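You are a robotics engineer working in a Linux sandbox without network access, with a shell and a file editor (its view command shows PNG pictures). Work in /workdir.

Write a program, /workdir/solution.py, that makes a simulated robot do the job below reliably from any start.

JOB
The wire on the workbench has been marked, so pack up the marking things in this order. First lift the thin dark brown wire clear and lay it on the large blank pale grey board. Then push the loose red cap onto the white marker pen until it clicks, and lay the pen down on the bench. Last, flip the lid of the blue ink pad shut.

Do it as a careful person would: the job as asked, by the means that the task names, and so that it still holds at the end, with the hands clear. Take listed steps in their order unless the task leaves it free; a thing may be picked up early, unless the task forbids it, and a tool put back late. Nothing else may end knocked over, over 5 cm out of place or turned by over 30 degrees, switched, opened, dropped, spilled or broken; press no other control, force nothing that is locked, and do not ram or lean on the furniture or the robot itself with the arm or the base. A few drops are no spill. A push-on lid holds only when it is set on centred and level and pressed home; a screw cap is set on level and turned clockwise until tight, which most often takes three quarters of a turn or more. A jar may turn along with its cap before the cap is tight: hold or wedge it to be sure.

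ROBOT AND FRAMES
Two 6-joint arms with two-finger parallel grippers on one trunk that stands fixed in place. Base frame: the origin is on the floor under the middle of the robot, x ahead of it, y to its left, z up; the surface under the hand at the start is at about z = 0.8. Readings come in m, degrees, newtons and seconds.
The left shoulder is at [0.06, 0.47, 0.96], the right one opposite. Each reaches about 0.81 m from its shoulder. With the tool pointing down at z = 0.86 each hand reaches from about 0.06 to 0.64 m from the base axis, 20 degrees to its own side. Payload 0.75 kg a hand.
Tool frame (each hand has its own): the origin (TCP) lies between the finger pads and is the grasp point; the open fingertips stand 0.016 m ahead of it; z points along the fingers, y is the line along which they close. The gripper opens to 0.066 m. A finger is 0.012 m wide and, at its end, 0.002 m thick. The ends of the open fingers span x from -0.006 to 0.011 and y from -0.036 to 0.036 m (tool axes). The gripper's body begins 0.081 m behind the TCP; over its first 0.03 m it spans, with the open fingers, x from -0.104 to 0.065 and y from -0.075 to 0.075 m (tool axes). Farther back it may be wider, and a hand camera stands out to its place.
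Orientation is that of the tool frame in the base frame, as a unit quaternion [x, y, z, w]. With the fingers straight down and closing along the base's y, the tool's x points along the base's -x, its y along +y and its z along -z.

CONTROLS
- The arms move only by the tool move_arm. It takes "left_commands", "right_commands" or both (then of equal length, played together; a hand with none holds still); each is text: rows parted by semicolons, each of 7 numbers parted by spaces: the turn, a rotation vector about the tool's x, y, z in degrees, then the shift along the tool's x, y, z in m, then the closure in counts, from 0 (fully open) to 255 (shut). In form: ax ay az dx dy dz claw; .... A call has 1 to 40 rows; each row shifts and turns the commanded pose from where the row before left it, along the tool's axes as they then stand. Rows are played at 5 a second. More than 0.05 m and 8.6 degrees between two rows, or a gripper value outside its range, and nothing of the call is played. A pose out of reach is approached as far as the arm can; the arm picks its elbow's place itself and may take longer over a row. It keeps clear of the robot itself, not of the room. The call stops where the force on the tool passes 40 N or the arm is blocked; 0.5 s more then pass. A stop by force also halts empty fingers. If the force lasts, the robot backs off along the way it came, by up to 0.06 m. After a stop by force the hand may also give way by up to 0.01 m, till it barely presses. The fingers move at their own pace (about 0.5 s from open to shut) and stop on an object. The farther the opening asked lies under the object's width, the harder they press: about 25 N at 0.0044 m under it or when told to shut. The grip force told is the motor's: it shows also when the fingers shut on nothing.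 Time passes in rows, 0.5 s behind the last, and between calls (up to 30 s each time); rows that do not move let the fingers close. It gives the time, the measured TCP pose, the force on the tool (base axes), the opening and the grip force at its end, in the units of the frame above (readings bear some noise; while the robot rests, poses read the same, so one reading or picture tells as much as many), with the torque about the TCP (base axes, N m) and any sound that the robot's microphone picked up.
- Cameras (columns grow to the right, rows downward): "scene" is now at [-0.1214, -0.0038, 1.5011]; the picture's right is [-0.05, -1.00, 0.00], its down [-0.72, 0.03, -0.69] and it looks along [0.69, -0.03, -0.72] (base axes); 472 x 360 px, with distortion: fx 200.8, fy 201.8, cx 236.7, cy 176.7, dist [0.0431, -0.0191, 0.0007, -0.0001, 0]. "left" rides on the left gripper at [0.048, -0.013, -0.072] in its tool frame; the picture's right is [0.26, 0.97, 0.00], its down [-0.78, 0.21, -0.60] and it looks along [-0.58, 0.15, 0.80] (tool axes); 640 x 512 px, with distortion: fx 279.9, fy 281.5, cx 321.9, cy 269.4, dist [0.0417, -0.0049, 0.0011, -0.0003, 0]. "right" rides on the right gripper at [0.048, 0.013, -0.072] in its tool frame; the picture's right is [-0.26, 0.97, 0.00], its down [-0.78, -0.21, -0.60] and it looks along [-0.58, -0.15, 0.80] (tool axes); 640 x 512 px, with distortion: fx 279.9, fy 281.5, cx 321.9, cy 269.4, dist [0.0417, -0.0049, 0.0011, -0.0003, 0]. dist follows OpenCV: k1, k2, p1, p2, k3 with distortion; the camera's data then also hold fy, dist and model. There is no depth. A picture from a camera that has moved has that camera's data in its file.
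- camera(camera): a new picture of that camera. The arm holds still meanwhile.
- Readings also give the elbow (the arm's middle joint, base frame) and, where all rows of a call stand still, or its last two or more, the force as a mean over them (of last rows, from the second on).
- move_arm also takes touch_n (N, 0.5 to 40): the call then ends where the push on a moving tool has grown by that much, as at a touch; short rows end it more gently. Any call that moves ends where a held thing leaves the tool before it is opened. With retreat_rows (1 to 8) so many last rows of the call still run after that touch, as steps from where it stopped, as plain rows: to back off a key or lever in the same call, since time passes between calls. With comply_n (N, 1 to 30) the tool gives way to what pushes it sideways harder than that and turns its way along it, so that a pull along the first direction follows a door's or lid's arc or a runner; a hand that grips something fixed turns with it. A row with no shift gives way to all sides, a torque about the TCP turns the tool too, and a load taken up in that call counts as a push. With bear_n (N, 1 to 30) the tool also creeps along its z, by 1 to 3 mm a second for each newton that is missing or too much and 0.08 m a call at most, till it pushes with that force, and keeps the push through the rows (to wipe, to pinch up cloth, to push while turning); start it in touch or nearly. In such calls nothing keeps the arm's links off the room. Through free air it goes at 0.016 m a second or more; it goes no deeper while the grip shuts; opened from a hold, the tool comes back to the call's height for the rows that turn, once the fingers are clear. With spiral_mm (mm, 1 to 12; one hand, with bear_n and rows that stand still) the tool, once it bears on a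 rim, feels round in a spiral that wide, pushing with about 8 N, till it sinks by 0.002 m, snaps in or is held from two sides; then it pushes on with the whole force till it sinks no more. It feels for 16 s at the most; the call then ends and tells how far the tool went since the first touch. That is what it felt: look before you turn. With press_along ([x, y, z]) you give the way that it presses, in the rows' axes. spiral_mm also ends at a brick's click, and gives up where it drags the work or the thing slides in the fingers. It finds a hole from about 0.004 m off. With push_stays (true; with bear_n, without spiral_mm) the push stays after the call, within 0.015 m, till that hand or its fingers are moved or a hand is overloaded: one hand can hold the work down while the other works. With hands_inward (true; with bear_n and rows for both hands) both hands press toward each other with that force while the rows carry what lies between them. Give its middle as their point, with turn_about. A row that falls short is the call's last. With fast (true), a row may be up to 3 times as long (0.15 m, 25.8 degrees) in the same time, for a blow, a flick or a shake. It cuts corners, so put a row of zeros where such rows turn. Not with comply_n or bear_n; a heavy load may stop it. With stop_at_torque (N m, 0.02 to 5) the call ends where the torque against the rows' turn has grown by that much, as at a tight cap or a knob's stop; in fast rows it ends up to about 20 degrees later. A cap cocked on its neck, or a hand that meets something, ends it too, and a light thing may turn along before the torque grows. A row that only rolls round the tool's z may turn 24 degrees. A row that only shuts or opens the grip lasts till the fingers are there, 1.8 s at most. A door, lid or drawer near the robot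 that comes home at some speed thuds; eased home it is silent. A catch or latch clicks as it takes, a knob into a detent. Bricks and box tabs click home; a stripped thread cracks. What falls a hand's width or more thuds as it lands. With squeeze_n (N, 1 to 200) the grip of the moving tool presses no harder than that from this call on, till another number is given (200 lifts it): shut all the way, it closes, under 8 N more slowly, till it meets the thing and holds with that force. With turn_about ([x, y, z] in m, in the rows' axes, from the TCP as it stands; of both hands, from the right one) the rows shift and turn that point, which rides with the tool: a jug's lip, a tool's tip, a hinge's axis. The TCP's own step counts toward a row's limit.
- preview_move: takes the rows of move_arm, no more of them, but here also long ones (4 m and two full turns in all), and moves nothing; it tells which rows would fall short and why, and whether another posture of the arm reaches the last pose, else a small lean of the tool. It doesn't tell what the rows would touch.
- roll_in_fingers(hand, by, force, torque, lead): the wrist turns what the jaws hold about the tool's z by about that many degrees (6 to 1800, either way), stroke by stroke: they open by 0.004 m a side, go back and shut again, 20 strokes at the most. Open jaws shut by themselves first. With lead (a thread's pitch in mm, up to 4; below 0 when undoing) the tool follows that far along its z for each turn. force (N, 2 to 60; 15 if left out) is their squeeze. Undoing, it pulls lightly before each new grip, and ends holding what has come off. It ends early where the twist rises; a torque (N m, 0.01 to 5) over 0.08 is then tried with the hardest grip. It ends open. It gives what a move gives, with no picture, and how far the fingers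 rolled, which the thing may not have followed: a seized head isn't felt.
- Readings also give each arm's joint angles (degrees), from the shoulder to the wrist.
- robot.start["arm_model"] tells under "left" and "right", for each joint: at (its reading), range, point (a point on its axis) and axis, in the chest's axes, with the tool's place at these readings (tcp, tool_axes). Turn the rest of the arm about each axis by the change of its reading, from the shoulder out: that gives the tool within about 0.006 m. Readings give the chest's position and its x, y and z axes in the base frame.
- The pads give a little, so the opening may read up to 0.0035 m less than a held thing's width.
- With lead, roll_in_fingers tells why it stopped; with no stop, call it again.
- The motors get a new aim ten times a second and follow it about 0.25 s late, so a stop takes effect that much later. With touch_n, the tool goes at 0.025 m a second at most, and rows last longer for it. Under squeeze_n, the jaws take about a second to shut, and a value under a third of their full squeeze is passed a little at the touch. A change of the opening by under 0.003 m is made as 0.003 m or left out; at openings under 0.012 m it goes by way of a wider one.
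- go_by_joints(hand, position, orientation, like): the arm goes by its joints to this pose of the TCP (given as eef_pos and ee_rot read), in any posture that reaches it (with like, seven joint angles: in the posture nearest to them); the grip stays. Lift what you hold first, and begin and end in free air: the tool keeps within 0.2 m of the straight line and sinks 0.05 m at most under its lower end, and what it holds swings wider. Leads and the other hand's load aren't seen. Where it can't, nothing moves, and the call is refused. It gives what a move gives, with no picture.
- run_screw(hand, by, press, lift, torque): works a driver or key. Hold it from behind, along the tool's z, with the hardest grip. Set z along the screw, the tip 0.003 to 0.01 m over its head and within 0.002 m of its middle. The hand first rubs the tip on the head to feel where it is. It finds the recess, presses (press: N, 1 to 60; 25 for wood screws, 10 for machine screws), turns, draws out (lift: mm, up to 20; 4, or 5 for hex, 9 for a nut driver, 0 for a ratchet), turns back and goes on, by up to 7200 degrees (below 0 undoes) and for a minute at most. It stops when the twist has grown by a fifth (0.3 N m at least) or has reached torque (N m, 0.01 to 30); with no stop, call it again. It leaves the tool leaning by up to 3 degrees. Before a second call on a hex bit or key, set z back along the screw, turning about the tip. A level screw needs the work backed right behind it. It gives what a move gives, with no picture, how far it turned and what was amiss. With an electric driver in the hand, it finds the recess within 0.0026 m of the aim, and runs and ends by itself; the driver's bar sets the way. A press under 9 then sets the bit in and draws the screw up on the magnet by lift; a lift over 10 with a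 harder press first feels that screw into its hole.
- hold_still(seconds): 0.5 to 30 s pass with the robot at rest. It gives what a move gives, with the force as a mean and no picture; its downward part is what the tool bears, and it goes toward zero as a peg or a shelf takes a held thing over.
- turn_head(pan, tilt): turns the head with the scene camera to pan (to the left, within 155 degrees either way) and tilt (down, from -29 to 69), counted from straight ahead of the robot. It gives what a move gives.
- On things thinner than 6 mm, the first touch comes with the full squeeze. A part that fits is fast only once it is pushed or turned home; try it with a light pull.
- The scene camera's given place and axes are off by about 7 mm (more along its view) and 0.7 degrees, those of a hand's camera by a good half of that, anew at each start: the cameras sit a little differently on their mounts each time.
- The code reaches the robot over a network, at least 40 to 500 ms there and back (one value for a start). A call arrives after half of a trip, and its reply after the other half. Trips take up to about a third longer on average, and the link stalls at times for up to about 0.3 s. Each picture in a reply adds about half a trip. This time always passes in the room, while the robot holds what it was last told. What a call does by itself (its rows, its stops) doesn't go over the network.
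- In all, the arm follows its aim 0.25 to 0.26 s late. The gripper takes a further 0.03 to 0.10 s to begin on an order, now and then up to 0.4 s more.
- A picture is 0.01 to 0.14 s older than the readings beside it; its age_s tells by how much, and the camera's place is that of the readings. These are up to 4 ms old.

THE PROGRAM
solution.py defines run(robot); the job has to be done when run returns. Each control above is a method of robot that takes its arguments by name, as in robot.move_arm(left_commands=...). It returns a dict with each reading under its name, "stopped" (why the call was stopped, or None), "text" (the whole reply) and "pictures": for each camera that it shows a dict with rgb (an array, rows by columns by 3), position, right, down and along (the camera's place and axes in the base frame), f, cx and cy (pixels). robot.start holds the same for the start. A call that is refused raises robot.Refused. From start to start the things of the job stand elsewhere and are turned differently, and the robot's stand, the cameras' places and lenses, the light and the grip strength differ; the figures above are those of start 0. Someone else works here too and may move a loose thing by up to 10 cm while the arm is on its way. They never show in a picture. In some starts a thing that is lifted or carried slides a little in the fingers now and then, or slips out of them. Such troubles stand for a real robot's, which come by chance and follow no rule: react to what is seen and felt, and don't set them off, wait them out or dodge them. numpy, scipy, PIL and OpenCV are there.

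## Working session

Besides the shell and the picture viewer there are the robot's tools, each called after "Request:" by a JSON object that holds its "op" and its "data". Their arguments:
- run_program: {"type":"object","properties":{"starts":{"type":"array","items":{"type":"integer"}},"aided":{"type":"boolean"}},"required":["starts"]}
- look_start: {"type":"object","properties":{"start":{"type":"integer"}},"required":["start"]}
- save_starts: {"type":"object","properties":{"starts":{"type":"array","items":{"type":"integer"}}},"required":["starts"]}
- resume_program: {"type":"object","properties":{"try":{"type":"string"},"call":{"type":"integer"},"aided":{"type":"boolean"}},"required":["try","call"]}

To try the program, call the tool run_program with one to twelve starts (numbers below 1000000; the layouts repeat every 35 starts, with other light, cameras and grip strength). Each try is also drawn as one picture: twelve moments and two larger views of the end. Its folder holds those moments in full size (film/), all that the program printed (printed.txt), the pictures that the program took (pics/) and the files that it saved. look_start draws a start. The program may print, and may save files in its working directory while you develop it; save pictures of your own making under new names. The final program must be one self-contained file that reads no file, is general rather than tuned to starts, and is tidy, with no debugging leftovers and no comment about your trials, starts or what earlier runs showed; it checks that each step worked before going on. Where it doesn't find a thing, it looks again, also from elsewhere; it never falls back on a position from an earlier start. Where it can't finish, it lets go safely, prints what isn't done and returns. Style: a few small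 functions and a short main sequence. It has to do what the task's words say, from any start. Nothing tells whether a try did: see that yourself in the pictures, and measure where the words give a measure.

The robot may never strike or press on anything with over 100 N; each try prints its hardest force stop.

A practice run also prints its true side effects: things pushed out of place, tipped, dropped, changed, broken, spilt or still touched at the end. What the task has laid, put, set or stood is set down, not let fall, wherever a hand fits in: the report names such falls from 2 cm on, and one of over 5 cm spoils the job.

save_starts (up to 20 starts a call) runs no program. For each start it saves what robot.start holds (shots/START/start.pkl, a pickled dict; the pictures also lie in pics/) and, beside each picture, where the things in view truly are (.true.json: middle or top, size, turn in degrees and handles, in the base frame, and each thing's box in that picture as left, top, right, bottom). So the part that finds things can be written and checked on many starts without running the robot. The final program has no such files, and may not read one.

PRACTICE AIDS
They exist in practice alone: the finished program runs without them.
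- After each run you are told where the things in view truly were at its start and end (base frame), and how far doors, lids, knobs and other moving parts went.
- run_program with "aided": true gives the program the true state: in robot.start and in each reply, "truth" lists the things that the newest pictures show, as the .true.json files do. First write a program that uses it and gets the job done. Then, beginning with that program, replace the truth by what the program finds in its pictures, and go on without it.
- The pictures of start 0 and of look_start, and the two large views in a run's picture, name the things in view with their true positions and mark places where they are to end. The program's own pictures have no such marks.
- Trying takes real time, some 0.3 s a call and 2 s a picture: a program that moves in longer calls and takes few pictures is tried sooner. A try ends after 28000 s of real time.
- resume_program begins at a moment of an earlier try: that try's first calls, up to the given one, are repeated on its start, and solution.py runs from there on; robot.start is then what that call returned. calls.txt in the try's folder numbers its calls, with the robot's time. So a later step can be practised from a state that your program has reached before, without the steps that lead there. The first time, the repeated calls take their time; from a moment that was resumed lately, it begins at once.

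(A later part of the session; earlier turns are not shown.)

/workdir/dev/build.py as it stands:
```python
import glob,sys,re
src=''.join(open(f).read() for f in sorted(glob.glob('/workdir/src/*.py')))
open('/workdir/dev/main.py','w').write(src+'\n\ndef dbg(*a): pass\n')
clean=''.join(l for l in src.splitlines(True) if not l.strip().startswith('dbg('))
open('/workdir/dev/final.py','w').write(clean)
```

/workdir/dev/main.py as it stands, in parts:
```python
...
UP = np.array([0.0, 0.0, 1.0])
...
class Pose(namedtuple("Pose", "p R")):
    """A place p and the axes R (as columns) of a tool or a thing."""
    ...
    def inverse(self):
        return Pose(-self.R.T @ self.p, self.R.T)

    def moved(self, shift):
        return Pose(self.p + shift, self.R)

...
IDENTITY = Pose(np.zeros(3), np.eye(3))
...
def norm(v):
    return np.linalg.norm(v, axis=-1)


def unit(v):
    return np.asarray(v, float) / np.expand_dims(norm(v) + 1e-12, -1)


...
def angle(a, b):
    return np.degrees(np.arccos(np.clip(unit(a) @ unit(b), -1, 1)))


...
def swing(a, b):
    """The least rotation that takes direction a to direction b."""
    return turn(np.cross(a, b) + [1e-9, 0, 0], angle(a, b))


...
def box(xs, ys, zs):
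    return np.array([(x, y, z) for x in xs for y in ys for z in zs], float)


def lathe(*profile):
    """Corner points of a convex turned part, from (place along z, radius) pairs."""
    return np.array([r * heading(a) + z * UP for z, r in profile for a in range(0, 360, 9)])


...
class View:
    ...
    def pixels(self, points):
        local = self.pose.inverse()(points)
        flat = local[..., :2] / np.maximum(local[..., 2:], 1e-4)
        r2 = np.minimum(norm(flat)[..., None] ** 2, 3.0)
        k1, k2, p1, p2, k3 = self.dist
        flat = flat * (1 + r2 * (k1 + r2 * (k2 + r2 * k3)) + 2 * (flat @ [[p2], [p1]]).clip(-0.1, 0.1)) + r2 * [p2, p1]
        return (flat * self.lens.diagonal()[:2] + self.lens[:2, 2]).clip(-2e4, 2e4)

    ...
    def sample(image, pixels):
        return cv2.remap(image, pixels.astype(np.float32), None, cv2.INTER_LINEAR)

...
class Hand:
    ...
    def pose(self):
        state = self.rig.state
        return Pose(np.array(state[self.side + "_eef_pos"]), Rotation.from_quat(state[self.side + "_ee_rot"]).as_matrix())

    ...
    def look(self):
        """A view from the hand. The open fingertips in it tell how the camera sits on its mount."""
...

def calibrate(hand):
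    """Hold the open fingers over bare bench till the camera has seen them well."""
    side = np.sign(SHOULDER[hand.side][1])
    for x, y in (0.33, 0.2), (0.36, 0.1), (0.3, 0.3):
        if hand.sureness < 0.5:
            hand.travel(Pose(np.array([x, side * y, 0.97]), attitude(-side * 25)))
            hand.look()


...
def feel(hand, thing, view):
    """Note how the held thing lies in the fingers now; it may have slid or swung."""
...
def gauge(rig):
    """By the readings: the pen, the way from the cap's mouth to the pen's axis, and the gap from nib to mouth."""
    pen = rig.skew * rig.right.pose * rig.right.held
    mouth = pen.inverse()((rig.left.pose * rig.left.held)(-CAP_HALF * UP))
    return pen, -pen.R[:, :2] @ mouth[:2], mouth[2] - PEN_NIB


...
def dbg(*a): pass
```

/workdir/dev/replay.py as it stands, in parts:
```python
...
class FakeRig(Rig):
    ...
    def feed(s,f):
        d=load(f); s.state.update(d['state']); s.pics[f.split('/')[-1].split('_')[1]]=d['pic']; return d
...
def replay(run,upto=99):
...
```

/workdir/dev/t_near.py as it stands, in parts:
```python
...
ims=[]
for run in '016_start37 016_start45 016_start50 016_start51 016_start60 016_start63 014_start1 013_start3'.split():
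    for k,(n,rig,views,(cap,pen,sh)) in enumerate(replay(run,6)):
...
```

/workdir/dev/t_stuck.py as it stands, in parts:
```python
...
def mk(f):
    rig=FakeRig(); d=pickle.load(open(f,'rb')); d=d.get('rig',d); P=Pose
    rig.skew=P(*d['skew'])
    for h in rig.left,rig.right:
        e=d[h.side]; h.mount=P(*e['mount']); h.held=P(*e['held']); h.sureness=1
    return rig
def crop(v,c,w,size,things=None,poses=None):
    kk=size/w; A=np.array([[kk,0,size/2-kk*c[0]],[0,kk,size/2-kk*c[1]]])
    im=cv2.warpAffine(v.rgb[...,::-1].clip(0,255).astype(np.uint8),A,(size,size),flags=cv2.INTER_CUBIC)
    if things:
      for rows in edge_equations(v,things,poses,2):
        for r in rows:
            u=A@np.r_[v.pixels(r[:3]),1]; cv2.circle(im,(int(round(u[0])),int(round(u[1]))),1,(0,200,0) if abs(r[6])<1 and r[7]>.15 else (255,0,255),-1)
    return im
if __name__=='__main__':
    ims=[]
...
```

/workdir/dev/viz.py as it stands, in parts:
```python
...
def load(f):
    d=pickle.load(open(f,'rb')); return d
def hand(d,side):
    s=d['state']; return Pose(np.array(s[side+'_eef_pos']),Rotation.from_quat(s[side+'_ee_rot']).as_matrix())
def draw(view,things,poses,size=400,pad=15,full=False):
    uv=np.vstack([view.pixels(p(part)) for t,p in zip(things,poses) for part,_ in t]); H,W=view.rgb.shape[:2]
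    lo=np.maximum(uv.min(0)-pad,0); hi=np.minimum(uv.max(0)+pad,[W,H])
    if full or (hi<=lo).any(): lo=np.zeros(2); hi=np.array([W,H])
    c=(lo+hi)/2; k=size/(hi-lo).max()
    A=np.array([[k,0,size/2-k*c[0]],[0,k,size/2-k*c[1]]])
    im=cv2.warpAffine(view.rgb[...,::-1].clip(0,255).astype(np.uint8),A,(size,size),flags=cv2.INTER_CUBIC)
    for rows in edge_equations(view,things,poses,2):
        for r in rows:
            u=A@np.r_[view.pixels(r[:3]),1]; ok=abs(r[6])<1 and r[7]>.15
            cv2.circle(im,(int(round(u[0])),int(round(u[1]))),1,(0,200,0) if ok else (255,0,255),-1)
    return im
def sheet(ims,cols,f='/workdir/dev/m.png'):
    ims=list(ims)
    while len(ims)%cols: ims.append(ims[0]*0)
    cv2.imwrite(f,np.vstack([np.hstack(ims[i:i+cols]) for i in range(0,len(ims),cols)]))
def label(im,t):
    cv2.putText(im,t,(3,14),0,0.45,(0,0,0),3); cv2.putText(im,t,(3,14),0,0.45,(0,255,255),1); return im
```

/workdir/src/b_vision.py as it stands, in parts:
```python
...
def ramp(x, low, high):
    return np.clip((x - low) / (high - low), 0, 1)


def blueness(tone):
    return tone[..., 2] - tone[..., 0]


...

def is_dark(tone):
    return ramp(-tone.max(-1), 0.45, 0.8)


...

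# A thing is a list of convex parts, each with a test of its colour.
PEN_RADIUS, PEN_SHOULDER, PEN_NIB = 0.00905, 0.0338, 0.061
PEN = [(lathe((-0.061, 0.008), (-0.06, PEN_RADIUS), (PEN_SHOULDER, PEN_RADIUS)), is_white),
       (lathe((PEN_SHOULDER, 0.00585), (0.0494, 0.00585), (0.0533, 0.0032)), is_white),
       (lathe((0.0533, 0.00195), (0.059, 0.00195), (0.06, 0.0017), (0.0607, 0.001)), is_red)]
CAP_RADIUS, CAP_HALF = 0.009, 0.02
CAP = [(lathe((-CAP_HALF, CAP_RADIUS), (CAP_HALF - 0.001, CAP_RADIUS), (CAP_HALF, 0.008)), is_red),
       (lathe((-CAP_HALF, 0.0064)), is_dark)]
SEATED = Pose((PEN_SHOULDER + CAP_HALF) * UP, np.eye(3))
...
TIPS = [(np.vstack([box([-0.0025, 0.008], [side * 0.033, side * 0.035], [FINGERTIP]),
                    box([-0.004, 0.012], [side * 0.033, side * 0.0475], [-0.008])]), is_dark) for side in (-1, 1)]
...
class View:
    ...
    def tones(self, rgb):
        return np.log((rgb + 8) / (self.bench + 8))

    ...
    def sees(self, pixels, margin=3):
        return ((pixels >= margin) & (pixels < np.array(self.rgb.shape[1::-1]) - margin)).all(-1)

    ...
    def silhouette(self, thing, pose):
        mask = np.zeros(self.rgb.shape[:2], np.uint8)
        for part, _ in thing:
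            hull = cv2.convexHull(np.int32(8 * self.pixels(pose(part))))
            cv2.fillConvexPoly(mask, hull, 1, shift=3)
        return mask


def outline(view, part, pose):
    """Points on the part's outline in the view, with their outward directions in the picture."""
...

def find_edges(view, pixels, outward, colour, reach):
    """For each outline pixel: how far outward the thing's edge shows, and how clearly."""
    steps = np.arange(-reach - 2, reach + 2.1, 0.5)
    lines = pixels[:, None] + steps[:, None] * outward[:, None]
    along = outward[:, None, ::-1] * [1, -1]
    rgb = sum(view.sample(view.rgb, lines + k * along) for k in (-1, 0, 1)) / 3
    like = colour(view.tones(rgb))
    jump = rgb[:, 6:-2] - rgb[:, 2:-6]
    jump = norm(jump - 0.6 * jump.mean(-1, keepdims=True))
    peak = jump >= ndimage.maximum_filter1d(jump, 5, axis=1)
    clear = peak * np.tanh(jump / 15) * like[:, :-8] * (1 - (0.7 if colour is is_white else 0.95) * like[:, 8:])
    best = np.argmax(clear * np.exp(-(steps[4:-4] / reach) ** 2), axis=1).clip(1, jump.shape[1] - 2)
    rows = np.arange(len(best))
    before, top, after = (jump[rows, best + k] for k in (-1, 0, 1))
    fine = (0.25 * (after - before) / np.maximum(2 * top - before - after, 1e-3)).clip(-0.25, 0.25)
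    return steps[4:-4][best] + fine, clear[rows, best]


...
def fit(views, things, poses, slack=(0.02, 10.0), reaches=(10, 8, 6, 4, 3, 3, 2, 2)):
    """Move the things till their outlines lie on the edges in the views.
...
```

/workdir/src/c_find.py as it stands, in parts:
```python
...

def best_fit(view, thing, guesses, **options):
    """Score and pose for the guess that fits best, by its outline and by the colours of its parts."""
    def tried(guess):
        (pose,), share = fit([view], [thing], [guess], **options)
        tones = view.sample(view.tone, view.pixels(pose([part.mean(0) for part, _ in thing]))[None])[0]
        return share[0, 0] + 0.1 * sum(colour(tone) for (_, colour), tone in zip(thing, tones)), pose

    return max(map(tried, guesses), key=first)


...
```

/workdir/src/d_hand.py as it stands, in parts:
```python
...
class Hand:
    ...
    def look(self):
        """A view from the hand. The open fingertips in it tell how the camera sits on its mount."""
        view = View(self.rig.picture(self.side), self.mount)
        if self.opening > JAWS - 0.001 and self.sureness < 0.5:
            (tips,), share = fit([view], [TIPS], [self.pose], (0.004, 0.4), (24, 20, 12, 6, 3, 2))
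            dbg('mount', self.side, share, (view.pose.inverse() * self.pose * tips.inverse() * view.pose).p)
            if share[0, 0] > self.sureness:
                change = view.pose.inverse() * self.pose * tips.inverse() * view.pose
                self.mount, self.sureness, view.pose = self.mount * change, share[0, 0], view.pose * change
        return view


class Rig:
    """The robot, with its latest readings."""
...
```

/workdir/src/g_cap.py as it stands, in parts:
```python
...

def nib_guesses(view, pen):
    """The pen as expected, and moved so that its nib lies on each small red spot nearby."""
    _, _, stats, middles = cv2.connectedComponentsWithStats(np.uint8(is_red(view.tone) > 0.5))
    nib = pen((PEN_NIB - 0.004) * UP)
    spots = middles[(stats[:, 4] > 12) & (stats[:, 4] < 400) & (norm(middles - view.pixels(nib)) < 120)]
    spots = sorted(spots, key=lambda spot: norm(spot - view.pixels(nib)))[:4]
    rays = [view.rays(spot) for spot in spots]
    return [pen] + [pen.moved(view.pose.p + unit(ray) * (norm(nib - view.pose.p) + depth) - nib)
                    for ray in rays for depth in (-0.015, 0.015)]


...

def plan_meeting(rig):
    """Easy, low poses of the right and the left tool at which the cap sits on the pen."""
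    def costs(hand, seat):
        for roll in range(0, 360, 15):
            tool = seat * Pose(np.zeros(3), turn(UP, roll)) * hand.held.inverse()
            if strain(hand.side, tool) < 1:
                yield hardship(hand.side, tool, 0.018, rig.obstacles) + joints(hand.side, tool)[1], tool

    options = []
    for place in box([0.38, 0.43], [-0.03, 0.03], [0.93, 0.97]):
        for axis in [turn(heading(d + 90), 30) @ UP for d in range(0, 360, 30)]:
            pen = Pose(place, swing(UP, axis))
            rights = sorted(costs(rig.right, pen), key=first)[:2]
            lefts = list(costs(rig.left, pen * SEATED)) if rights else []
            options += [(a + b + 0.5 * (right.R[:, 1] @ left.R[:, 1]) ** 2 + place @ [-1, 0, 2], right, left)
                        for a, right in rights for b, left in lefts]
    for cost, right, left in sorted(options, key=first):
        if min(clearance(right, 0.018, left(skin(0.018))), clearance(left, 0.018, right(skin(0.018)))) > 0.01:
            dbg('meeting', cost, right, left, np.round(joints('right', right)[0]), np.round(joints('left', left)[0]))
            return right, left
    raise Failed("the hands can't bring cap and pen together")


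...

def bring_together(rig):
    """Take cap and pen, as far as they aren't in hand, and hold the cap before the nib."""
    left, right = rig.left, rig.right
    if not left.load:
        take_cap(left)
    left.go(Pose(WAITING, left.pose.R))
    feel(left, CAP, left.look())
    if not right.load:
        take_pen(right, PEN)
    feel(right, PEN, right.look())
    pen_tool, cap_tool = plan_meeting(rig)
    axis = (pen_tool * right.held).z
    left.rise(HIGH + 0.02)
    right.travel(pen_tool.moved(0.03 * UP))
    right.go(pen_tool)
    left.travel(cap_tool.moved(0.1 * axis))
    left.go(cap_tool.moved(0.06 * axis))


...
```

```bash
cd /workdir; grep -v PIC runs/019_start51/log.txt | cut -c1-200
```

```text
    * start [-0.7 -0.9  0.1] -8.9000 [-10.4, 14.4, 5.5] [1.3, -4.8, -1.2] 
#1 t185.3 press  L [0.4298 0.0606 0.983 ] F[-10.  14.   3.] o0.0163 g33 
    * pressed [-0.5 -1.   0.1] -9.1000 [-10.0, 13.8, 2.6] [-0.3, -4.3, -0.9] 
#2 t189.4   L [0.4309 0.0577 0.9831] F[-6. 10.  6.] o0.0163 g33 
    * wig0 [ 0.5  1.7 -0.1] -8.9000 [-6.0, 10.0, 5.7] [-0.1, -6.0, -0.8] 
#4 t194.0   L [0.4313 0.0568 0.9812] F[-7. 11.  4.] o0.0163 g33 
    * wig90 [ 0.9  1.6 -0.1] -9.3000 [-7.2, 11.0, 3.7] [0.0, -5.9, -1.5] 
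#6 t198.5   L [0.4308 0.0557 0.9808] F[-5.  8.  4.] o0.0163 g33 
    * wig45 [ 1.1  2.9 -0.1] -9.5000 [-5.4, 8.0, 3.7] [-0.2, -5.7, -3.1] 
#8 t203.0   L [0.431  0.0556 0.9803] F[-4.  6.  9.] o0.0163 g33 
    * wig135 [ 1.3  2.7 -0.2] -9.3000 [-4.2, 6.0, 8.8] [-0.6, -5.6, -2.0] 
#10 t208.9   L [0.4304 0.0548 0.9795] F[-5.  7.  4.] o0.0163 g33 
    * wig0 [ 1.4  4.1 -0.2] -9.4000 [-4.6, 7.2, 4.3] [-1.3, -5.1, -4.4] 
#12 t214.8   L [0.4309 0.0545 0.9783] F[0. 0. 7.] o0.0163 g33 
    * wig90 [ 1.5  3.7 -0.2] -9.4000 [0.0, 0.2, 7.3] [-0.3, -6.5, -4.3] 
#14 t220.8   L [0.4307 0.0541 0.9778] F[-2.  2.  5.] o0.0163 g33 
    * wig45 [ 1.7  4.5 -0.2] -9.5000 [-1.8, 1.7, 5.0] [0.0, -4.9, -4.2] 
#16 t226.8   L [0.4303 0.0546 0.9775] F[-10.  12.   6.] o0.0163 g33 
    * wig135 [ 1.6  4.2 -0.2] -9.3000 [-9.8, 11.6, 5.7] [-0.2, -5.4, -5.2] 
```

```bash
cd /workdir/dev; cat > t_seq.py <<'E'
from t_stuck import *
fs=sorted(glob.glob(f'../runs/{sys.argv[1]}/*right*.pkl')); ims=[]
rig=mk(sys.argv[2])
for f in fs[:int(sys.argv[3]) if len(sys.argv)>3 else 12]:
    rig.feed(f); v=rig.right.look(); pen=rig.right.pose*rig.right.held
    ims.append(label(crop(v,v.pixels(pen(.055*UP)),120,240),f.split('/')[-1][:3]))
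sheet(ims,4)
E
python3 t_seq.py 019_start51 st51.pkl
```

```text
(no output)
```

View /workdir/dev/m.png

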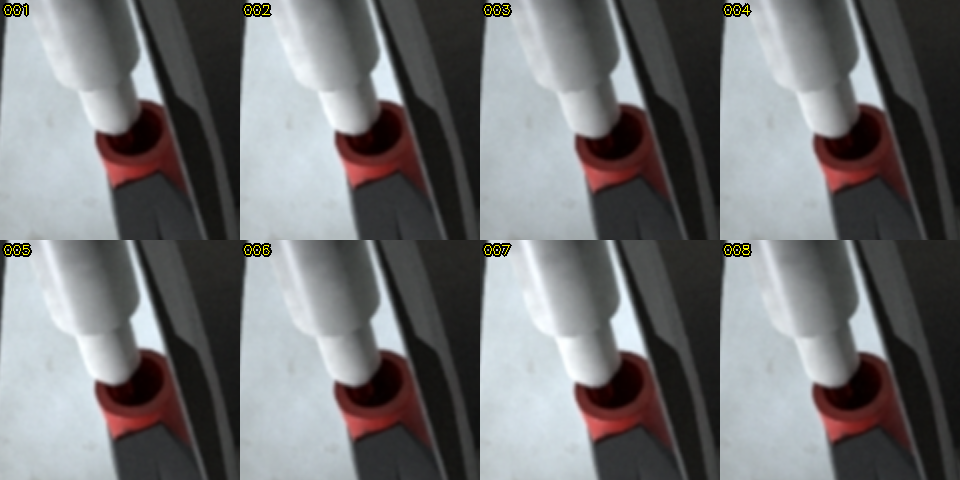

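```bash
cd /workdir; mkdir -p old; cp -r src old/src_017; cd dev; cat > t_col.py <<'E'
from t_stuck import *
for run in '016_start37 016_start45 016_start50 016_start51 016_start60 016_start63 014_start1'.split():
    for k,(n,rig,views,(cap,pen,sh)) in enumerate(replay(run,6)):
        if gauge(rig)[2]<0.025:
            def at(v,p): return v.sample(v.tone,v.pixels(np.array([p]))[None])[0,0].round(2)
            L,R=views
            side=unit(np.cross(cap.z,R.pose.p-cap.p))
            print(run,'R: bore',at(R,cap(-.02*UP)),'ring',at(R,cap(-.02*UP)+.0077*side),at(R,cap(-.02*UP)-.0077*side),'neck',at(R,pen(.043*UP)),'nib',at(R,pen(.057*UP)))
            print('            L: barrel',at(L,pen(.015*UP)),'neck',at(L,pen(.043*UP)),'nib',at(L,pen(.057*UP)),'cap',at(L,cap.p), L.bench,R.bench)
            break
E
python3 t_col.py
```

```text
016_start37 R: bore [-2.3  -3.11 -3.08] ring [-0.57 -1.27 -1.2 ] [-0.99 -1.61 -1.59] neck [-0.53 -0.51 -0.43] nib [-0.31 -0.32 -0.23]
            L: barrel [-0.81 -0.77 -0.71] neck [-0.93 -0.86 -0.79] nib [-1.01 -1.98 -1.98] cap [-1.23 -2.34 -2.38] [196.1425 180.2007 158.0763] [206.4429 197.6412 181.5765]
016_start45 R: bore [-2.17 -3.15 -3.02] ring [-0.41 -0.9  -0.86] [-0.59 -1.39 -1.42] neck [-0.36 -0.33 -0.28] nib [-0.11 -0.13 -0.06]
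            L: barrel [-0.69 -0.74 -0.74] neck [-0.73 -0.78 -0.76] nib [-0.84 -1.78 -1.96] cap [-0.93 -1.89 -1.98] [254.2808 254.0285 233.0242] [223.1407 218.615  192.467 ]
016_start50 R: bore [-2.21 -3.17 -3.08] ring [-0.57 -1.4  -1.41] [-0.68 -1.5  -1.52] neck [-0.27 -0.23 -0.16] nib [-0.03 -0.13 -0.03]
            L: barrel [-0.88 -0.84 -0.79] neck [-0.9  -0.86 -0.8 ] nib [-1.   -1.84 -1.84] cap [-1.25 -2.3  -2.28] [195.8843 184.0711 163.513 ] [215.7904 200.8788 169.8933]
016_start51 R: bore [-2.23 -3.25 -3.19] ring [-0.55 -1.34 -1.33] [-2.02 -2.01 -2.05] neck [-0.42 -0.38 -0.32] nib [-0.31 -0.56 -0.45]
            L: barrel [-0.86 -0.82 -0.79] neck [-0.82 -0.8  -0.76] nib [-0.38 -0.35 -0.27] cap [-1.16 -1.89 -1.93] [174.3346 172.1574 160.8584] [202.4203 201.1049 188.5696]
016_start60 R: bore [-2.25 -3.09 -3.05] ring [-0.56 -1.39 -1.42] [-0.54 -1.39 -1.43] neck [-0.21 -0.16 -0.07] nib [-0.13 -0.5  -0.41]
            L: barrel [-0.75 -0.68 -0.6 ] neck [-0.96 -0.89 -0.83] nib [-1.07 -1.9  -1.96] cap [-1.15 -2.05 -2.12] [199.5155 191.3248 172.5363] [190.7986 182.2506 163.0006]
016_start63 R: bore [-0.93 -1.94 -1.97] ring [-0.38 -1.51 -1.55] [-1.96 -1.89 -1.85] neck [-0.31 -0.27 -0.2 ] nib [-0.05 -0.14 -0.04]
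            L: barrel [-0.29 -0.3  -0.28] neck [-0.74 -0.75 -0.77] nib [-0.76 -1.69 -1.78] cap [-0.86 -1.7  -1.82] [254.5223 254.4885 235.1131] [219.4922 209.6841 182.0976]
014_start1 R: bore [-2.31 -3.08 -2.97] ring [-0.58 -1.34 -1.28] [-0.64 -1.46 -1.42] neck [-0.3  -0.26 -0.2 ] nib [ 0.01 -0.05  0.04]
            L: barrel [-0.73 -0.7  -0.62] neck [-0.89 -0.84 -0.78] nib [-1.   -2.01 -1.99] cap [-0.98 -1.92 -1.94] [179.8187 174.9312 157.8792] [178.3454 167.3881 148.0408]
```

```bash
cd /workdir; python3 - <<'E'
import re
p='src/b_vision.py'; s=open(p).read()
s=s.replace('''def is_dark(tone):
    return ramp(-tone.max(-1), 0.45, 0.8)
''','''def is_pale(tone):
    return ramp(blueness(tone), -0.35, -0.15) * ramp(tone.mean(-1), -1.5, -1.1)


def is_dark(tone):
    return ramp(-tone.max(-1), 0.45, 0.8)


def is_black(tone):
    return ramp(-tone.max(-1), 0.9, 1.4)
''')
s=s.replace("(lathe((-CAP_HALF, 0.0064)), is_dark)]","(lathe((-CAP_HALF, 0.0064)), is_black)]")
s=s.replace("CAP_RADIUS, CAP_HALF =","HELD_PEN = [(part, is_pale if colour is is_white else colour) for part, colour in PEN]\nCAP_RADIUS, CAP_HALF =")
s=s.replace("(0.7 if colour is is_white else 0.95)","(0.7 if colour in (is_white, is_pale) else 0.95)")
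open(p,'w').write(s)
E
python3 dev/build.py; cd dev; cat > t_s2.py <<'E'
from t_stuck import *
import time
def evidence(view, thing, pose, shifts, reach):
    total = 0
    for part, colour in thing:
        points, outward = outline(view, part, pose)
        keep=np.linspace(0,len(points)-1,24).astype(int); points,outward=points[keep],outward[keep]
        pixels = view.pixels(points + shifts[:, None])
        inside, outside = (view.sample(view.rgb, pixels + k * outward) for k in (-reach, reach))
        clear = np.tanh(norm(outside - inside) / 40) * colour(view.tones(inside)) * (1 - (0.5 if colour is is_pale else 1) * colour(view.tones(outside)))
        total += (clear * (view.sample(view.hidden, pixels+reach*outward) == 0)).mean(1)
    return total
def sight2(rig, views, span=0.018):
    left, right = rig.left, rig.right
    cap, pen_read = feel(left, CAP, views[0]), feel(right, HELD_PEN, views[1])
    views[0].hidden, views[1].hidden = views[0].silhouette(CAP, cap), views[1].silhouette(PEN, pen_read)
    skew = rig.skew
    for span, reach in (span, 4), (0.003, 2):
        shifts = box(*[np.linspace(-span, span, 15 if span>0.004 else 9)] * 3)
        score = evidence(views[0], HELD_PEN, skew * pen_read, shifts, reach) + evidence(views[1], CAP, skew.inverse() * cap, -shifts @ skew.R, reach)
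        skew = skew.moved(shifts[score.argmax()])
    views[0].hidden[:]=0; views[1].hidden[:]=0
    camera = views[1].pose
    views[1].pose = skew * camera
    (cap, pen), shares = fit(views, [CAP, HELD_PEN], [cap, skew * pen_read], slack=(0.005, 3.0), reaches=(6,4,3,3,2,2))
    rig.skew = views[1].pose * camera.inverse()
    left.held, right.held = left.pose.inverse() * cap, (rig.skew * right.pose).inverse() * pen
    return cap, pen, shares
import replay as RP
if __name__=='__main__':
  RP.sight=sight2; ims=[]
  for run in sys.argv[1].split():
    for k,(n,rig,views,(cap,pen,sh)) in enumerate(replay(run,int(sys.argv[2]))):
        print(run,n,sh.round(2).tolist(),(1000*rig.left.pose.R.T@gauge(rig)[1]).round(1),round(1000*gauge(rig)[2],1),'tilt %.1f'%angle(cap.z,pen.z))
        if gauge(rig)[2]<0.012 and len(ims)<12:
            ims+=[label(crop(views[0],views[0].pixels(pen(.05*UP)),220,320,[CAP,HELD_PEN],[cap,pen]),run+' '+n[:3]),crop(views[1],views[1].pixels(pen(.06*UP)),110,320,[CAP,HELD_PEN],[cap,pen])]
  sheet(ims,4)
E
time python3 t_s2.py "016_start51" 9
```

```text
016_start51 023_right_line_up.pkl [[0.66, 0.64], [0.5, 0.45]] [-3.5 11.9  1. ] 56.3 tilt 3.0
016_start51 025_right_line_up.pkl [[0.64, 0.59], [0.34, 0.52]] [-5.7 -2.6  0.9] 18.5 tilt 1.9
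016_start51 027_right_line_up.pkl [[0.64, 0.64], [0.54, 0.59]] [ 1.  -1.  -0.2] 23.1 tilt 0.9
016_start51 029_right_line_up.pkl [[0.62, 0.59], [0.54, 0.53]] [-0.2  0.7  0. ] 5.4 tilt 0.9
016_start51 031_right_line_up.pkl [[0.58, 0.63], [0.63, 0.51]] [ 0.9  0.1 -0.2] 6.5 tilt 0.5
016_start51 033_right_line_up.pkl [[0.57, 0.64], [0.62, 0.48]] [-0.5 -3.2 -0.1] 11.9 tilt 2.2
016_start51 035_right_line_up.pkl [[0.58, 0.33], [0.47, 0.48]] [ 0.9 -2.1 -0.2] 0.6 tilt 0.7
016_start51 037_right_line_up.pkl [[0.62, 0.58], [0.29, 0.59]] [-1.7 -2.3  0.2] 12.2 tilt 2.2
016_start51 039_right_line_up.pkl [[0.62, 0.66], [0.55, 0.61]] [-0.6  2.9  0.2] 12.2 tilt 1.2
real	0m5.588s
user	0m5.699s
sys	0m0.088s
```

View /workdir/dev/m.png

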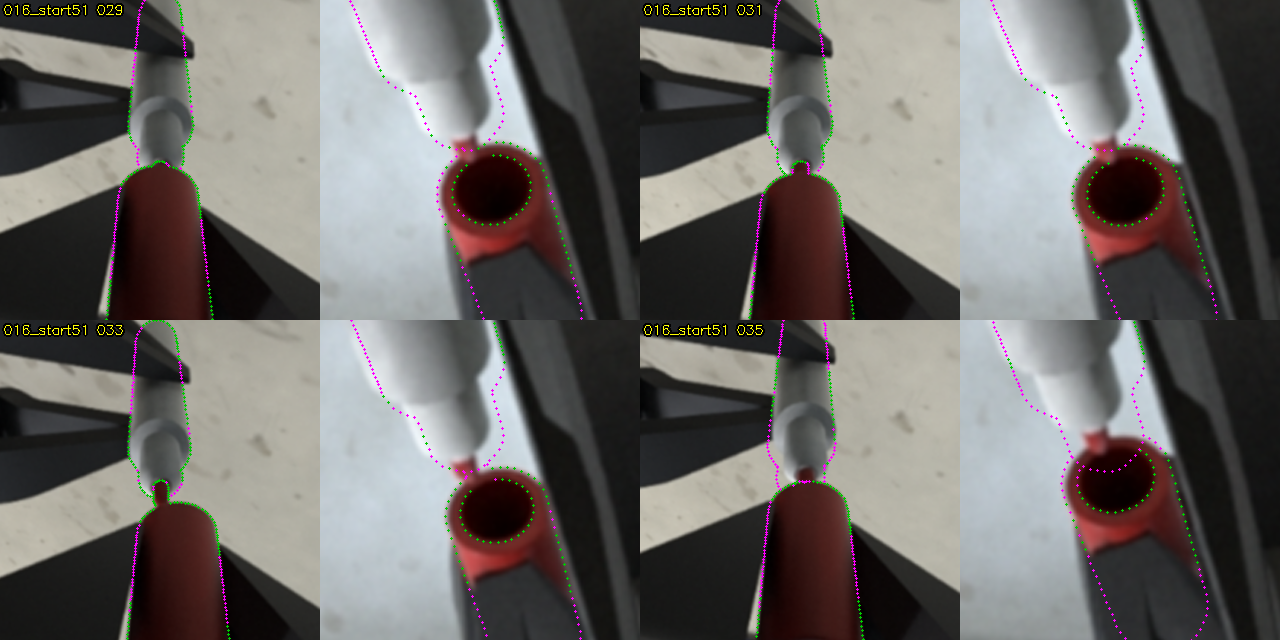

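```bash
cd /workdir/dev; cat > t_whole.py <<'E'
from t_stuck import *
ims=[]
for run in '016_start51 016_start45 016_start60'.split():
    rig=FakeRig(); R=rig.right; fs=sorted(glob.glob(f'/workdir/runs/{run}/*right*.pkl'))
    rig.feed([f for f in fs if 'calib' in f][0]); R.look()
    rig.feed([f for f in fs if 'bring' in f][0]); R.held=Pose(np.array([.003,0,.007]),swing(UP,[-1,0,0])); v=R.look(); pen=feel(R,PEN,v)
    print(run,R.held.p,R.held.z)
    ims.append(crop(v,v.pixels(pen(.03*UP)),260,426,[PEN],[pen]))
    for f in [f for f in fs if 'line_up' in f][:2]:
        rig.feed(f); v=R.look(); pen=R.pose*R.held
        ims.append(crop(v,v.pixels(pen(.03*UP)),260,426,[PEN],[pen]))
sheet(ims,3)
E
python3 t_whole.py
```

```text
016_start51 [ 0.002  -0.0014  0.0062] [-0.9999  0.009   0.0065]
016_start45 [0.0016 0.0004 0.007 ] [-0.9998 -0.0043  0.0182]
016_start60 [ 0.0061 -0.0011  0.0059] [-0.9987 -0.005  -0.0505]
```

View /workdir/dev/m.png

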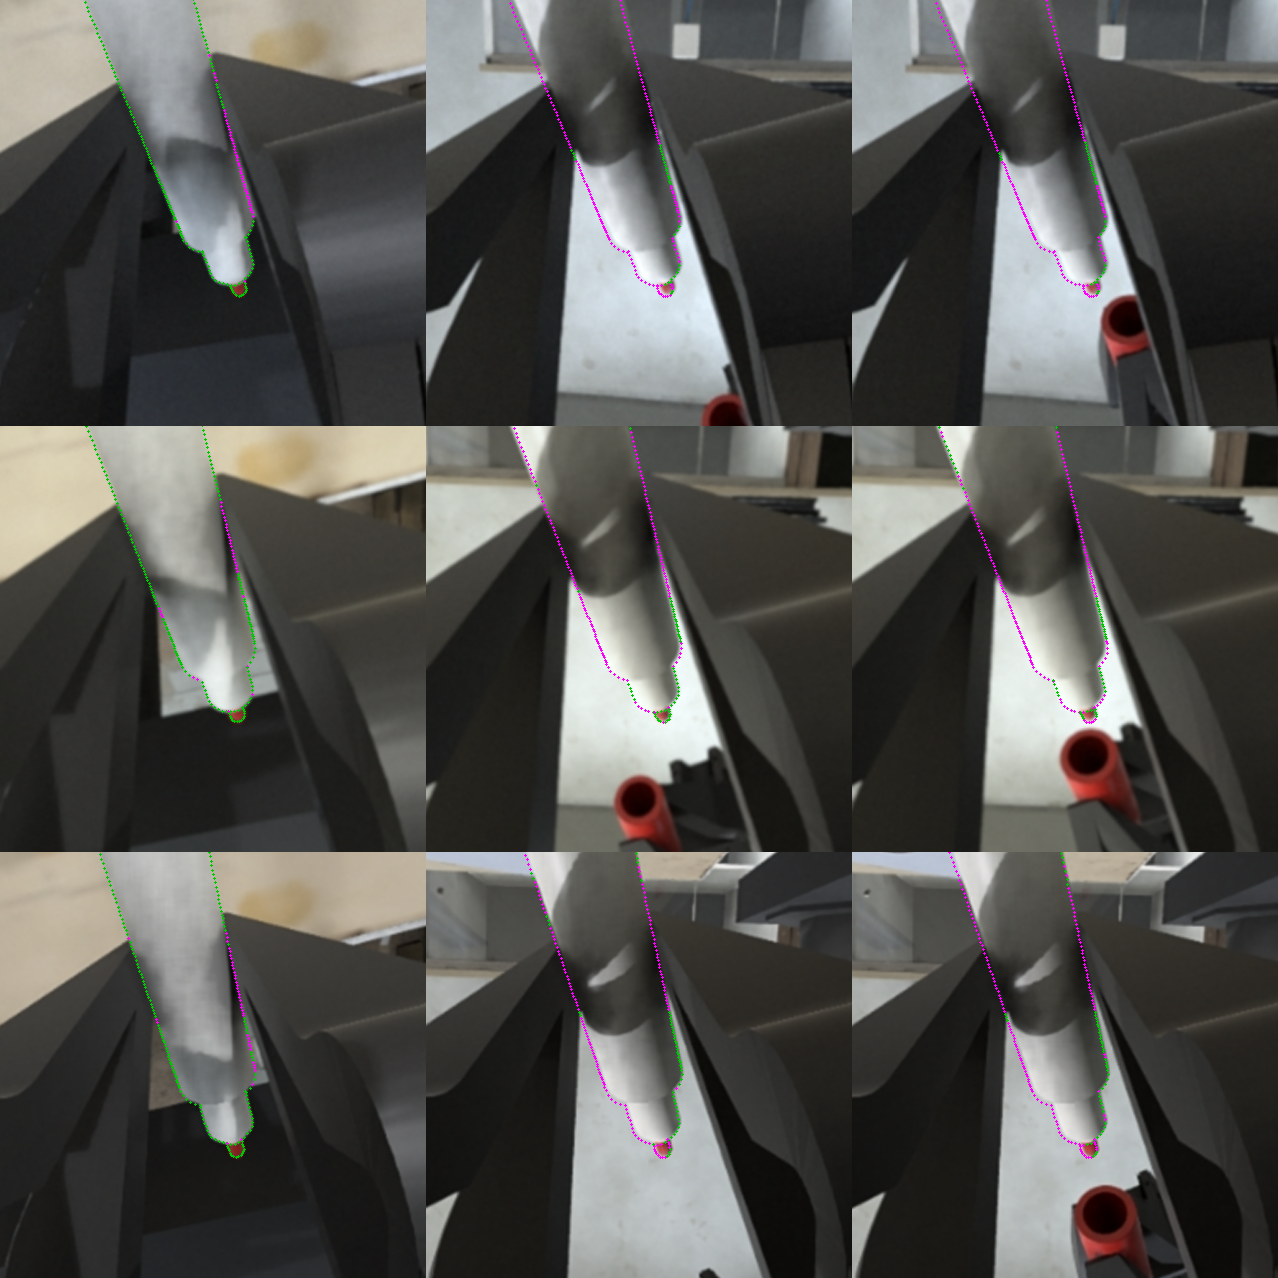

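```bash
cd /workdir; python3 - <<'E'
p='src/b_vision.py'; s=open(p).read()
i=s.index('def find_edges(')
s=s[:i]+'''def edge_likeness(view, inside, outside, colour):
    """How well the colours on the two sides of an edge suit a part of that colour."""
    shared = 0.7 if colour in (is_white, is_pale) else 0.95
    return colour(view.tones(inside)) * (1 - shared * colour(view.tones(outside)))


def find_edges(view, pixels, outward, colour, reach):
    """For each outline pixel: how far outward the thing's edge shows, and how clearly."""
    steps = np.arange(-reach - 2, reach + 2.1, 0.5)
    lines = pixels[:, None] + steps[:, None] * outward[:, None]
    along = outward[:, None, ::-1] * [1, -1]
    rgb = sum(view.sample(view.rgb, lines + k * along) for k in (-1, 0, 1)) / 3
    jump = rgb[:, 6:-2] - rgb[:, 2:-6]
    jump = norm(jump - 0.6 * jump.mean(-1, keepdims=True))
    peak = jump >= ndimage.maximum_filter1d(jump, 5, axis=1)
    clear = peak * np.tanh(jump / 15) * edge_likeness(view, rgb[:, :-8], rgb[:, 8:], colour)
    best = np.argmax(clear * np.exp(-(steps[4:-4] / reach) ** 2), axis=1).clip(1, jump.shape[1] - 2)
    rows = np.arange(len(best))
    before, top, after = (jump[rows, best + k] for k in (-1, 0, 1))
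    fine = (0.25 * (after - before) / np.maximum(2 * top - before - after, 1e-3)).clip(-0.25, 0.25)
    return steps[4:-4][best] + fine, clear[rows, best]


def outlines(view, thing, pose):
    """For each part: its colour, and the points of its outline that other parts don't cover, with their directions."""
    layers = [(norm(pose(part.mean(0)) - view.pose.p), colour, view.silhouette([(part, colour)], pose))
              for part, colour in thing]
    for (part, colour), (distance, _, _) in zip(thing, layers):
        points, outward = outline(view, part, pose)
        beside = (view.pixels(points) + 2 * outward)[None]
        covers = [view.sample(mask, beside)[0] for far, shade, mask in layers if far < distance or shade is colour]
        free = ~np.any(covers, axis=0)
        if free.any():
            yield colour, points[free], outward[free]


def in_sight(view, pixels, outward):
    return view.sees(pixels) & (view.sample(view.hidden, np.reshape(pixels + 2 * outward, (-1, len(outward), 2))) == 0)


def evidence(view, thing, pose, shifts, reach):
    """For each shift of the thing: how much of its parts' outlines then lies within reach pixels of a fitting edge."""
    total = np.zeros(len(shifts))
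    for colour, points, outward in outlines(view, thing, pose):
        some = np.linspace(0, len(points) - 1, 24).astype(int)
        pixels, outward = view.pixels(points[some] + shifts[:, None]), outward[some]
        inside, outside = (view.sample(view.rgb, pixels + k * outward) for k in (-reach, reach))
        clear = np.tanh(norm(outside - inside) / 40) * edge_likeness(view, inside, outside, colour)
        total += (clear * in_sight(view, pixels, outward)).mean(1)
    return total


def edge_equations(view, thing, pose, reach):
    """Rows of: an outline point, its pixel shift per metre moved, the edge's offset there and its clarity."""
    found = [np.zeros((0, 8))]
    for colour, points, outward in outlines(view, thing, pose):
        pixels = view.pixels(points)
        slopes = [((view.pixels(points + 1e-5 * d) - pixels) * outward).sum(1) / 1e-5 for d in np.eye(3)]
        rows = np.column_stack([points, *slopes, *find_edges(view, pixels, outward, colour, reach)])
        found.append(rows[in_sight(view, pixels, outward)[0]])
    return np.vstack(found)


def fit(seen, frame, slack, reaches=(10, 8, 6, 4, 3, 3, 2, 2)):
    """The motion that lays a thing's outline on the edges in a view, and the share of the outline found.

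    seen lists the view, the thing and its pose. A second such entry is moved the opposite way.
    slack is the doubt, in m and degrees, along and round the axes of the frame.
    """
    weight = np.r_[np.ones(3) / slack[0], np.ones(3) / np.radians(slack[1])] ** 2
    total, motion = np.zeros(6), IDENTITY
    for reach in reaches:
        found = [edge_equations(view, thing, move * pose, reach) * [1, 1, 1, sign, sign, sign, 1, 1]
                 for (view, thing, pose), move, sign in zip(seen, (motion, motion.inverse()), (1, -1))]
        rows = np.vstack(found)
        points, slopes, offsets, clarity = frame.inverse()(rows[:, :3]), rows[:, 3:6] @ frame.R, rows[:, 6], rows[:, 7]
        slopes, step = np.c_[slopes, np.cross(points, slopes)], np.zeros(6)
        for scale in np.geomspace(reach, max(0.15 * reach, SOFT), 6):
            trust = 0.3 * clarity / (1 + ((offsets - slopes @ step) / scale) ** 2) ** 2
            step = np.linalg.solve(slopes.T * trust @ slopes + np.diag(weight),
                                   slopes.T * trust @ offsets - weight * total)
        total += step
        motion = frame * Pose(total[:3], Rotation.from_rotvec(total[3:]).as_matrix()) * frame.inverse()
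    return motion, [np.sum((abs(rows[:, 6]) < 1) & (rows[:, 7] > 0.15)) / max(len(rows), 20) for rows in found]
SOFT=1.0
'''
s=s.replace("# A thing is a list","""def is_pink(tone):
    return ramp(tone[..., 0] - tone[..., 1] - np.maximum(tone[..., 1] - tone[..., 2], 0), 0.08, 0.25)


# A thing is a list""")
s=s.replace("(0.0607, 0.001)), is_red)]","(0.0607, 0.001)), is_pink)]")
open(p,'w').write(s)
p='src/c_find.py'; s=open(p).read()
s=s.replace('''def best_fit(view, thing, guesses, **options):''','''def best_fit(view, thing, guesses, slack):''')
s=s.replace('''        (pose,), share = fit([view], [thing], [guess], **options)
''','''        motion, (share,) = fit([(view, thing, guess)], guess, slack)
        pose = motion * guess
''').replace("return share[0, 0] + 0.1 * sum","return share + 0.1 * sum")
open(p,'w').write(s)
p='src/d_hand.py'; s=open(p).read()
i=s.index("            (tips,), share = fit("); j=s.index("        return view\n\n\nclass Rig")
s=s[:i]+'''            motion, (share,) = fit([(view, TIPS, self.pose)], self.pose, (0.004, 0.4), (24, 20, 12, 6, 3, 2))
            dbg('mount', self.side, share, view.pose.inverse() * motion.inverse() * view.pose)
            if share > self.sureness:
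                change = view.pose.inverse() * motion.inverse() * view.pose
                self.mount, self.sureness, view.pose = self.mount * change, share, view.pose * change
'''+s[j:]
open(p,'w').write(s)
p='dev/viz.py'; s=open(p).read()
s=s.replace("for rows in edge_equations(view,things,poses,2):","for rows in [edge_equations(view,t,p,2) for t,p in zip(things,poses)]:"); open(p,'w').write(s)
p='dev/t_stuck.py'; s=open(p).read()
s=s.replace("for rows in edge_equations(v,things,poses,2):","for rows in [edge_equations(v,t,p,2) for t,p in zip(things,poses)]:"); open(p,'w').write(s)
p='src/g_cap.py'; s=open(p).read()
i=s.index("def nib_guesses"); j=s.index("def plan_meeting")
s=s[:i]+'''def follow_slide(hand, thing, view):
    """Note a small slide of the held thing, where the view is too poor to find it afresh."""
    pose = hand.pose * hand.held
    steps = np.arange(-0.012, 0.0121, 0.0005)
    shifts = box(steps, [0], steps) @ hand.pose.R.T
    score = evidence(view, thing, pose, shifts, 2) - 0.25 * np.tanh(norm(shifts) / 0.003)
    pose = pose.moved(shifts[score.argmax()])
    slack = ([0.001, 0.0003, 0.001], [0.3, 1.0, 0.3]) 
    motion, share = fit([(view, thing, pose)], hand.pose, slack, (3, 2, 2))
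    dbg('slide', hand.side, score.max(), share, 1000 * hand.pose.R.T @ shifts[score.argmax()], hand.pose.inverse() * motion * pose)
    hand.held = hand.pose.inverse() * motion * pose


def sight(rig, span):
    """Learn from both hand cameras how the arms' readings differ. Tells whether cap and pen were seen."""
    left, right = rig.left, rig.right
    views = [left.look(), right.look()]
    if gauge(rig)[2] > 0.016:
        follow_slide(left, CAP, views[0])
        follow_slide(right, PEN, views[1])
    cap, pen = left.pose * left.held, right.pose * right.held
    views[0].hidden, views[1].hidden = views[0].silhouette(CAP, cap), views[1].silhouette(PEN, pen)
    skew = rig.skew
    for shifts, reach in (box(*[np.linspace(-span, span, 17)] * 3), 4), (box(*[np.linspace(-0.003, 0.003, 9)] * 3), 2):
        score = (evidence(views[0], HELD_PEN, skew * pen, shifts, reach)
                 + evidence(views[1], CAP, skew.inverse() * cap, -shifts @ skew.R, reach))
        skew = skew.moved(shifts[score.argmax()])
    views[1].pose = skew * views[1].pose
    motion, shares = fit([(views[0], HELD_PEN, skew * pen), (views[1], CAP, cap)],
                         skew * pen.moved(PEN_NIB * pen.z), (0.003, 3.0), (6, 4, 3, 3, 2, 2))
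    rig.skew = motion * skew
    views[1].pose = motion * views[1].pose
    rig.views = views
    dbg('sight', score.max(), np.round(shares, 2))
    return score.max(), shares


'''+s[j:]
open(p,'w').write(s)
E
python3 dev/build.py; cd dev; cat > replay.py <<'E'
from viz import *; import glob,sys,time
class FakeRig(Rig):
    def __init__(s):
        class Rb: start={}
        Rig.__init__(s,Rb); s.pics={}
    def feed(s,f):
        d=load(f); s.state.update(d['state']); s.pics[f.split('/')[-1].split('_')[1]]=d['pic']; return d
    def picture(s,c): return s.pics[c]
def crop(v,c,w,size,things=None,poses=None):
    kk=size/w; A=np.array([[kk,0,size/2-kk*c[0]],[0,kk,size/2-kk*c[1]]])
    im=cv2.warpAffine(v.rgb[...,::-1].clip(0,255).astype(np.uint8),A,(size,size),flags=cv2.INTER_CUBIC)
    hid=v.hidden
    for k,(t,p) in enumerate(zip(things or [],poses or [])):
        v.hidden=hid*k
        for r in edge_equations(v,t,p,2):
            u=A@np.r_[v.pixels(r[:3]),1]; cv2.circle(im,(int(round(u[0])),int(round(u[1]))),1,(0,200,0) if abs(r[6])<1 and r[7]>.15 else (255,0,255),-1)
    v.hidden=hid
    return im
def pair(rig,tag,size=320):
    cap,pen=rig.left.pose*rig.left.held,gauge(rig)[0]; a,b=rig.views
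    return [label(crop(a,a.pixels(pen(.05*UP)),200,size,[CAP,HELD_PEN],[cap,pen]),tag),crop(b,b.pixels(pen(.06*UP)),100,size,[PEN,CAP],[pen,cap])]
def gs(rig): return '%s gap %.1f tilt %.1f'%((1000*rig.left.pose.R.T@gauge(rig)[1]).round(1)[:2],1000*gauge(rig)[2],angle(gauge(rig)[0].z,(rig.left.pose*rig.left.held).z))
def replay(run,upto=99):
    rig=FakeRig(); L,R=rig.left,rig.right; fs=sorted(glob.glob(f'/workdir/runs/{run}/*.pkl')); k=0
    for f in fs:
        n=f.split('/')[-1]; hand=L if '_left_' in n else R
        if 'calibrate' in n: rig.feed(f); hand.look()
        if 'bring_together' in n:
            rig.feed(f)
            if hand is L: L.held=Pose(np.array([0,0,.004]),swing(UP,[-.22,0,-.97])); feel(L,CAP,L.look())
            else: R.held=Pose(np.array([.003,0,.007]),swing(UP,[-1,0,0])); feel(R,PEN,R.look())
        if 'line_up' in n or 'sight' in n:
            rig.feed(f)
            if hand is R:
                rig.before=gs(rig); out=sight(rig,0.024 if k==0 else 0.008); k+=1
                yield n,rig,out
                if k>=upto: return
if __name__=='__main__':
    ims=[]; want=eval(sys.argv[2])
    if len(sys.argv)>3: M.dbg=lambda *a: print('     ',*[('%s %s'%(x.p*1000,x.z) if isinstance(x,Pose) else x) for x in a]) if a[0] in sys.argv[3] else 0
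    for run in sys.argv[1].split():
      for k,(n,rig,out) in enumerate(replay(run,max(want)+1)):
        print(run,n[:3],'%.2f'%out[0],np.round(out[1],2),rig.before,'->',gs(rig))
        if k in want: ims+=pair(rig,run+' '+n[:3])
    sheet(ims[:16],4)
E
time python3 replay.py 016_start51 "[0,1,2,3,4,5,6,7]" slide
```

```text
      slide left 0.3760918303422043 [np.float64(0.6339869281045751)] [-1.5 -0.   2.5] [1.317  0.0127 2.294 ] [-0.2132  0.0162 -0.9769]
      slide right 1.1912869456713533 [np.float64(0.5277777777777778)] [0.  0.  0.5] [ 1.7981 -0.8655  7.2976] [-0.9999  0.0094  0.0055]
016_start51 023 1.91 [0.63 0.43] [2.8 5.7] gap 54.2 tilt 2.1 -> [-5.3 12.1] gap 54.4 tilt 4.5
      slide left 0.36275615455085286 [np.float64(0.5947712418300654)] [-1.5 -0.  -1. ] [ 0.2398 -0.3528  0.8625] [-0.2182  0.0168 -0.9758]
      slide right 1.2523436340992802 [np.float64(0.5448275862068965)] [-0.5  0.   0. ] [ 1.3715 -0.7936  7.3921] [-0.9999  0.009   0.0095]
016_start51 025 2.08 [0.74 0.39] [-3.2 -2.5] gap 20.0 tilt 0.6 -> [-7.1 -1.9] gap 19.3 tilt 1.5
      slide left 0.5094097256660449 [np.float64(0.6274509803921569)] [0. 0. 0.] [ 0.6241 -0.5611  0.495 ] [-0.2196  0.0173 -0.9754]
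      slide right 1.2762502375548237 [np.float64(0.532871972318339)] [ 0.   0.  -0.5] [ 1.6427 -0.9136  7.0466] [-0.9999  0.0077  0.0111]
016_start51 027 2.92 [0.73 0.58] [0.2 0.5] gap 24.3 tilt 0.7 -> [-0.2 -0.6] gap 24.1 tilt 0.8
016_start51 029 1.92 [0.69 0.51] [-0.5  0. ] gap 8.3 tilt 1.2 -> [-1.7  1.3] gap 7.9 tilt 1.3
016_start51 031 2.16 [0.67 0.52] [-0.6  0.3] gap 9.0 tilt 0.9 -> [-0.6  0.4] gap 8.6 tilt 1.0
016_start51 033 2.54 [0.71 0.47] [-2.  -2.3] gap 14.4 tilt 2.5 -> [-2.4 -2.6] gap 14.7 tilt 2.3
016_start51 035 2.23 [0.7  0.54] [-0.4 -0.6] gap 9.1 tilt 1.6 -> [-0.5  0.2] gap 8.8 tilt 1.7
016_start51 037 2.56 [0.69 0.47] [-2.1 -1.4] gap 12.3 tilt 2.7 -> [-2.6 -1.6] gap 13.1 tilt 2.7
real	0m2.598s
user	0m2.583s
sys	0m0.228s
```

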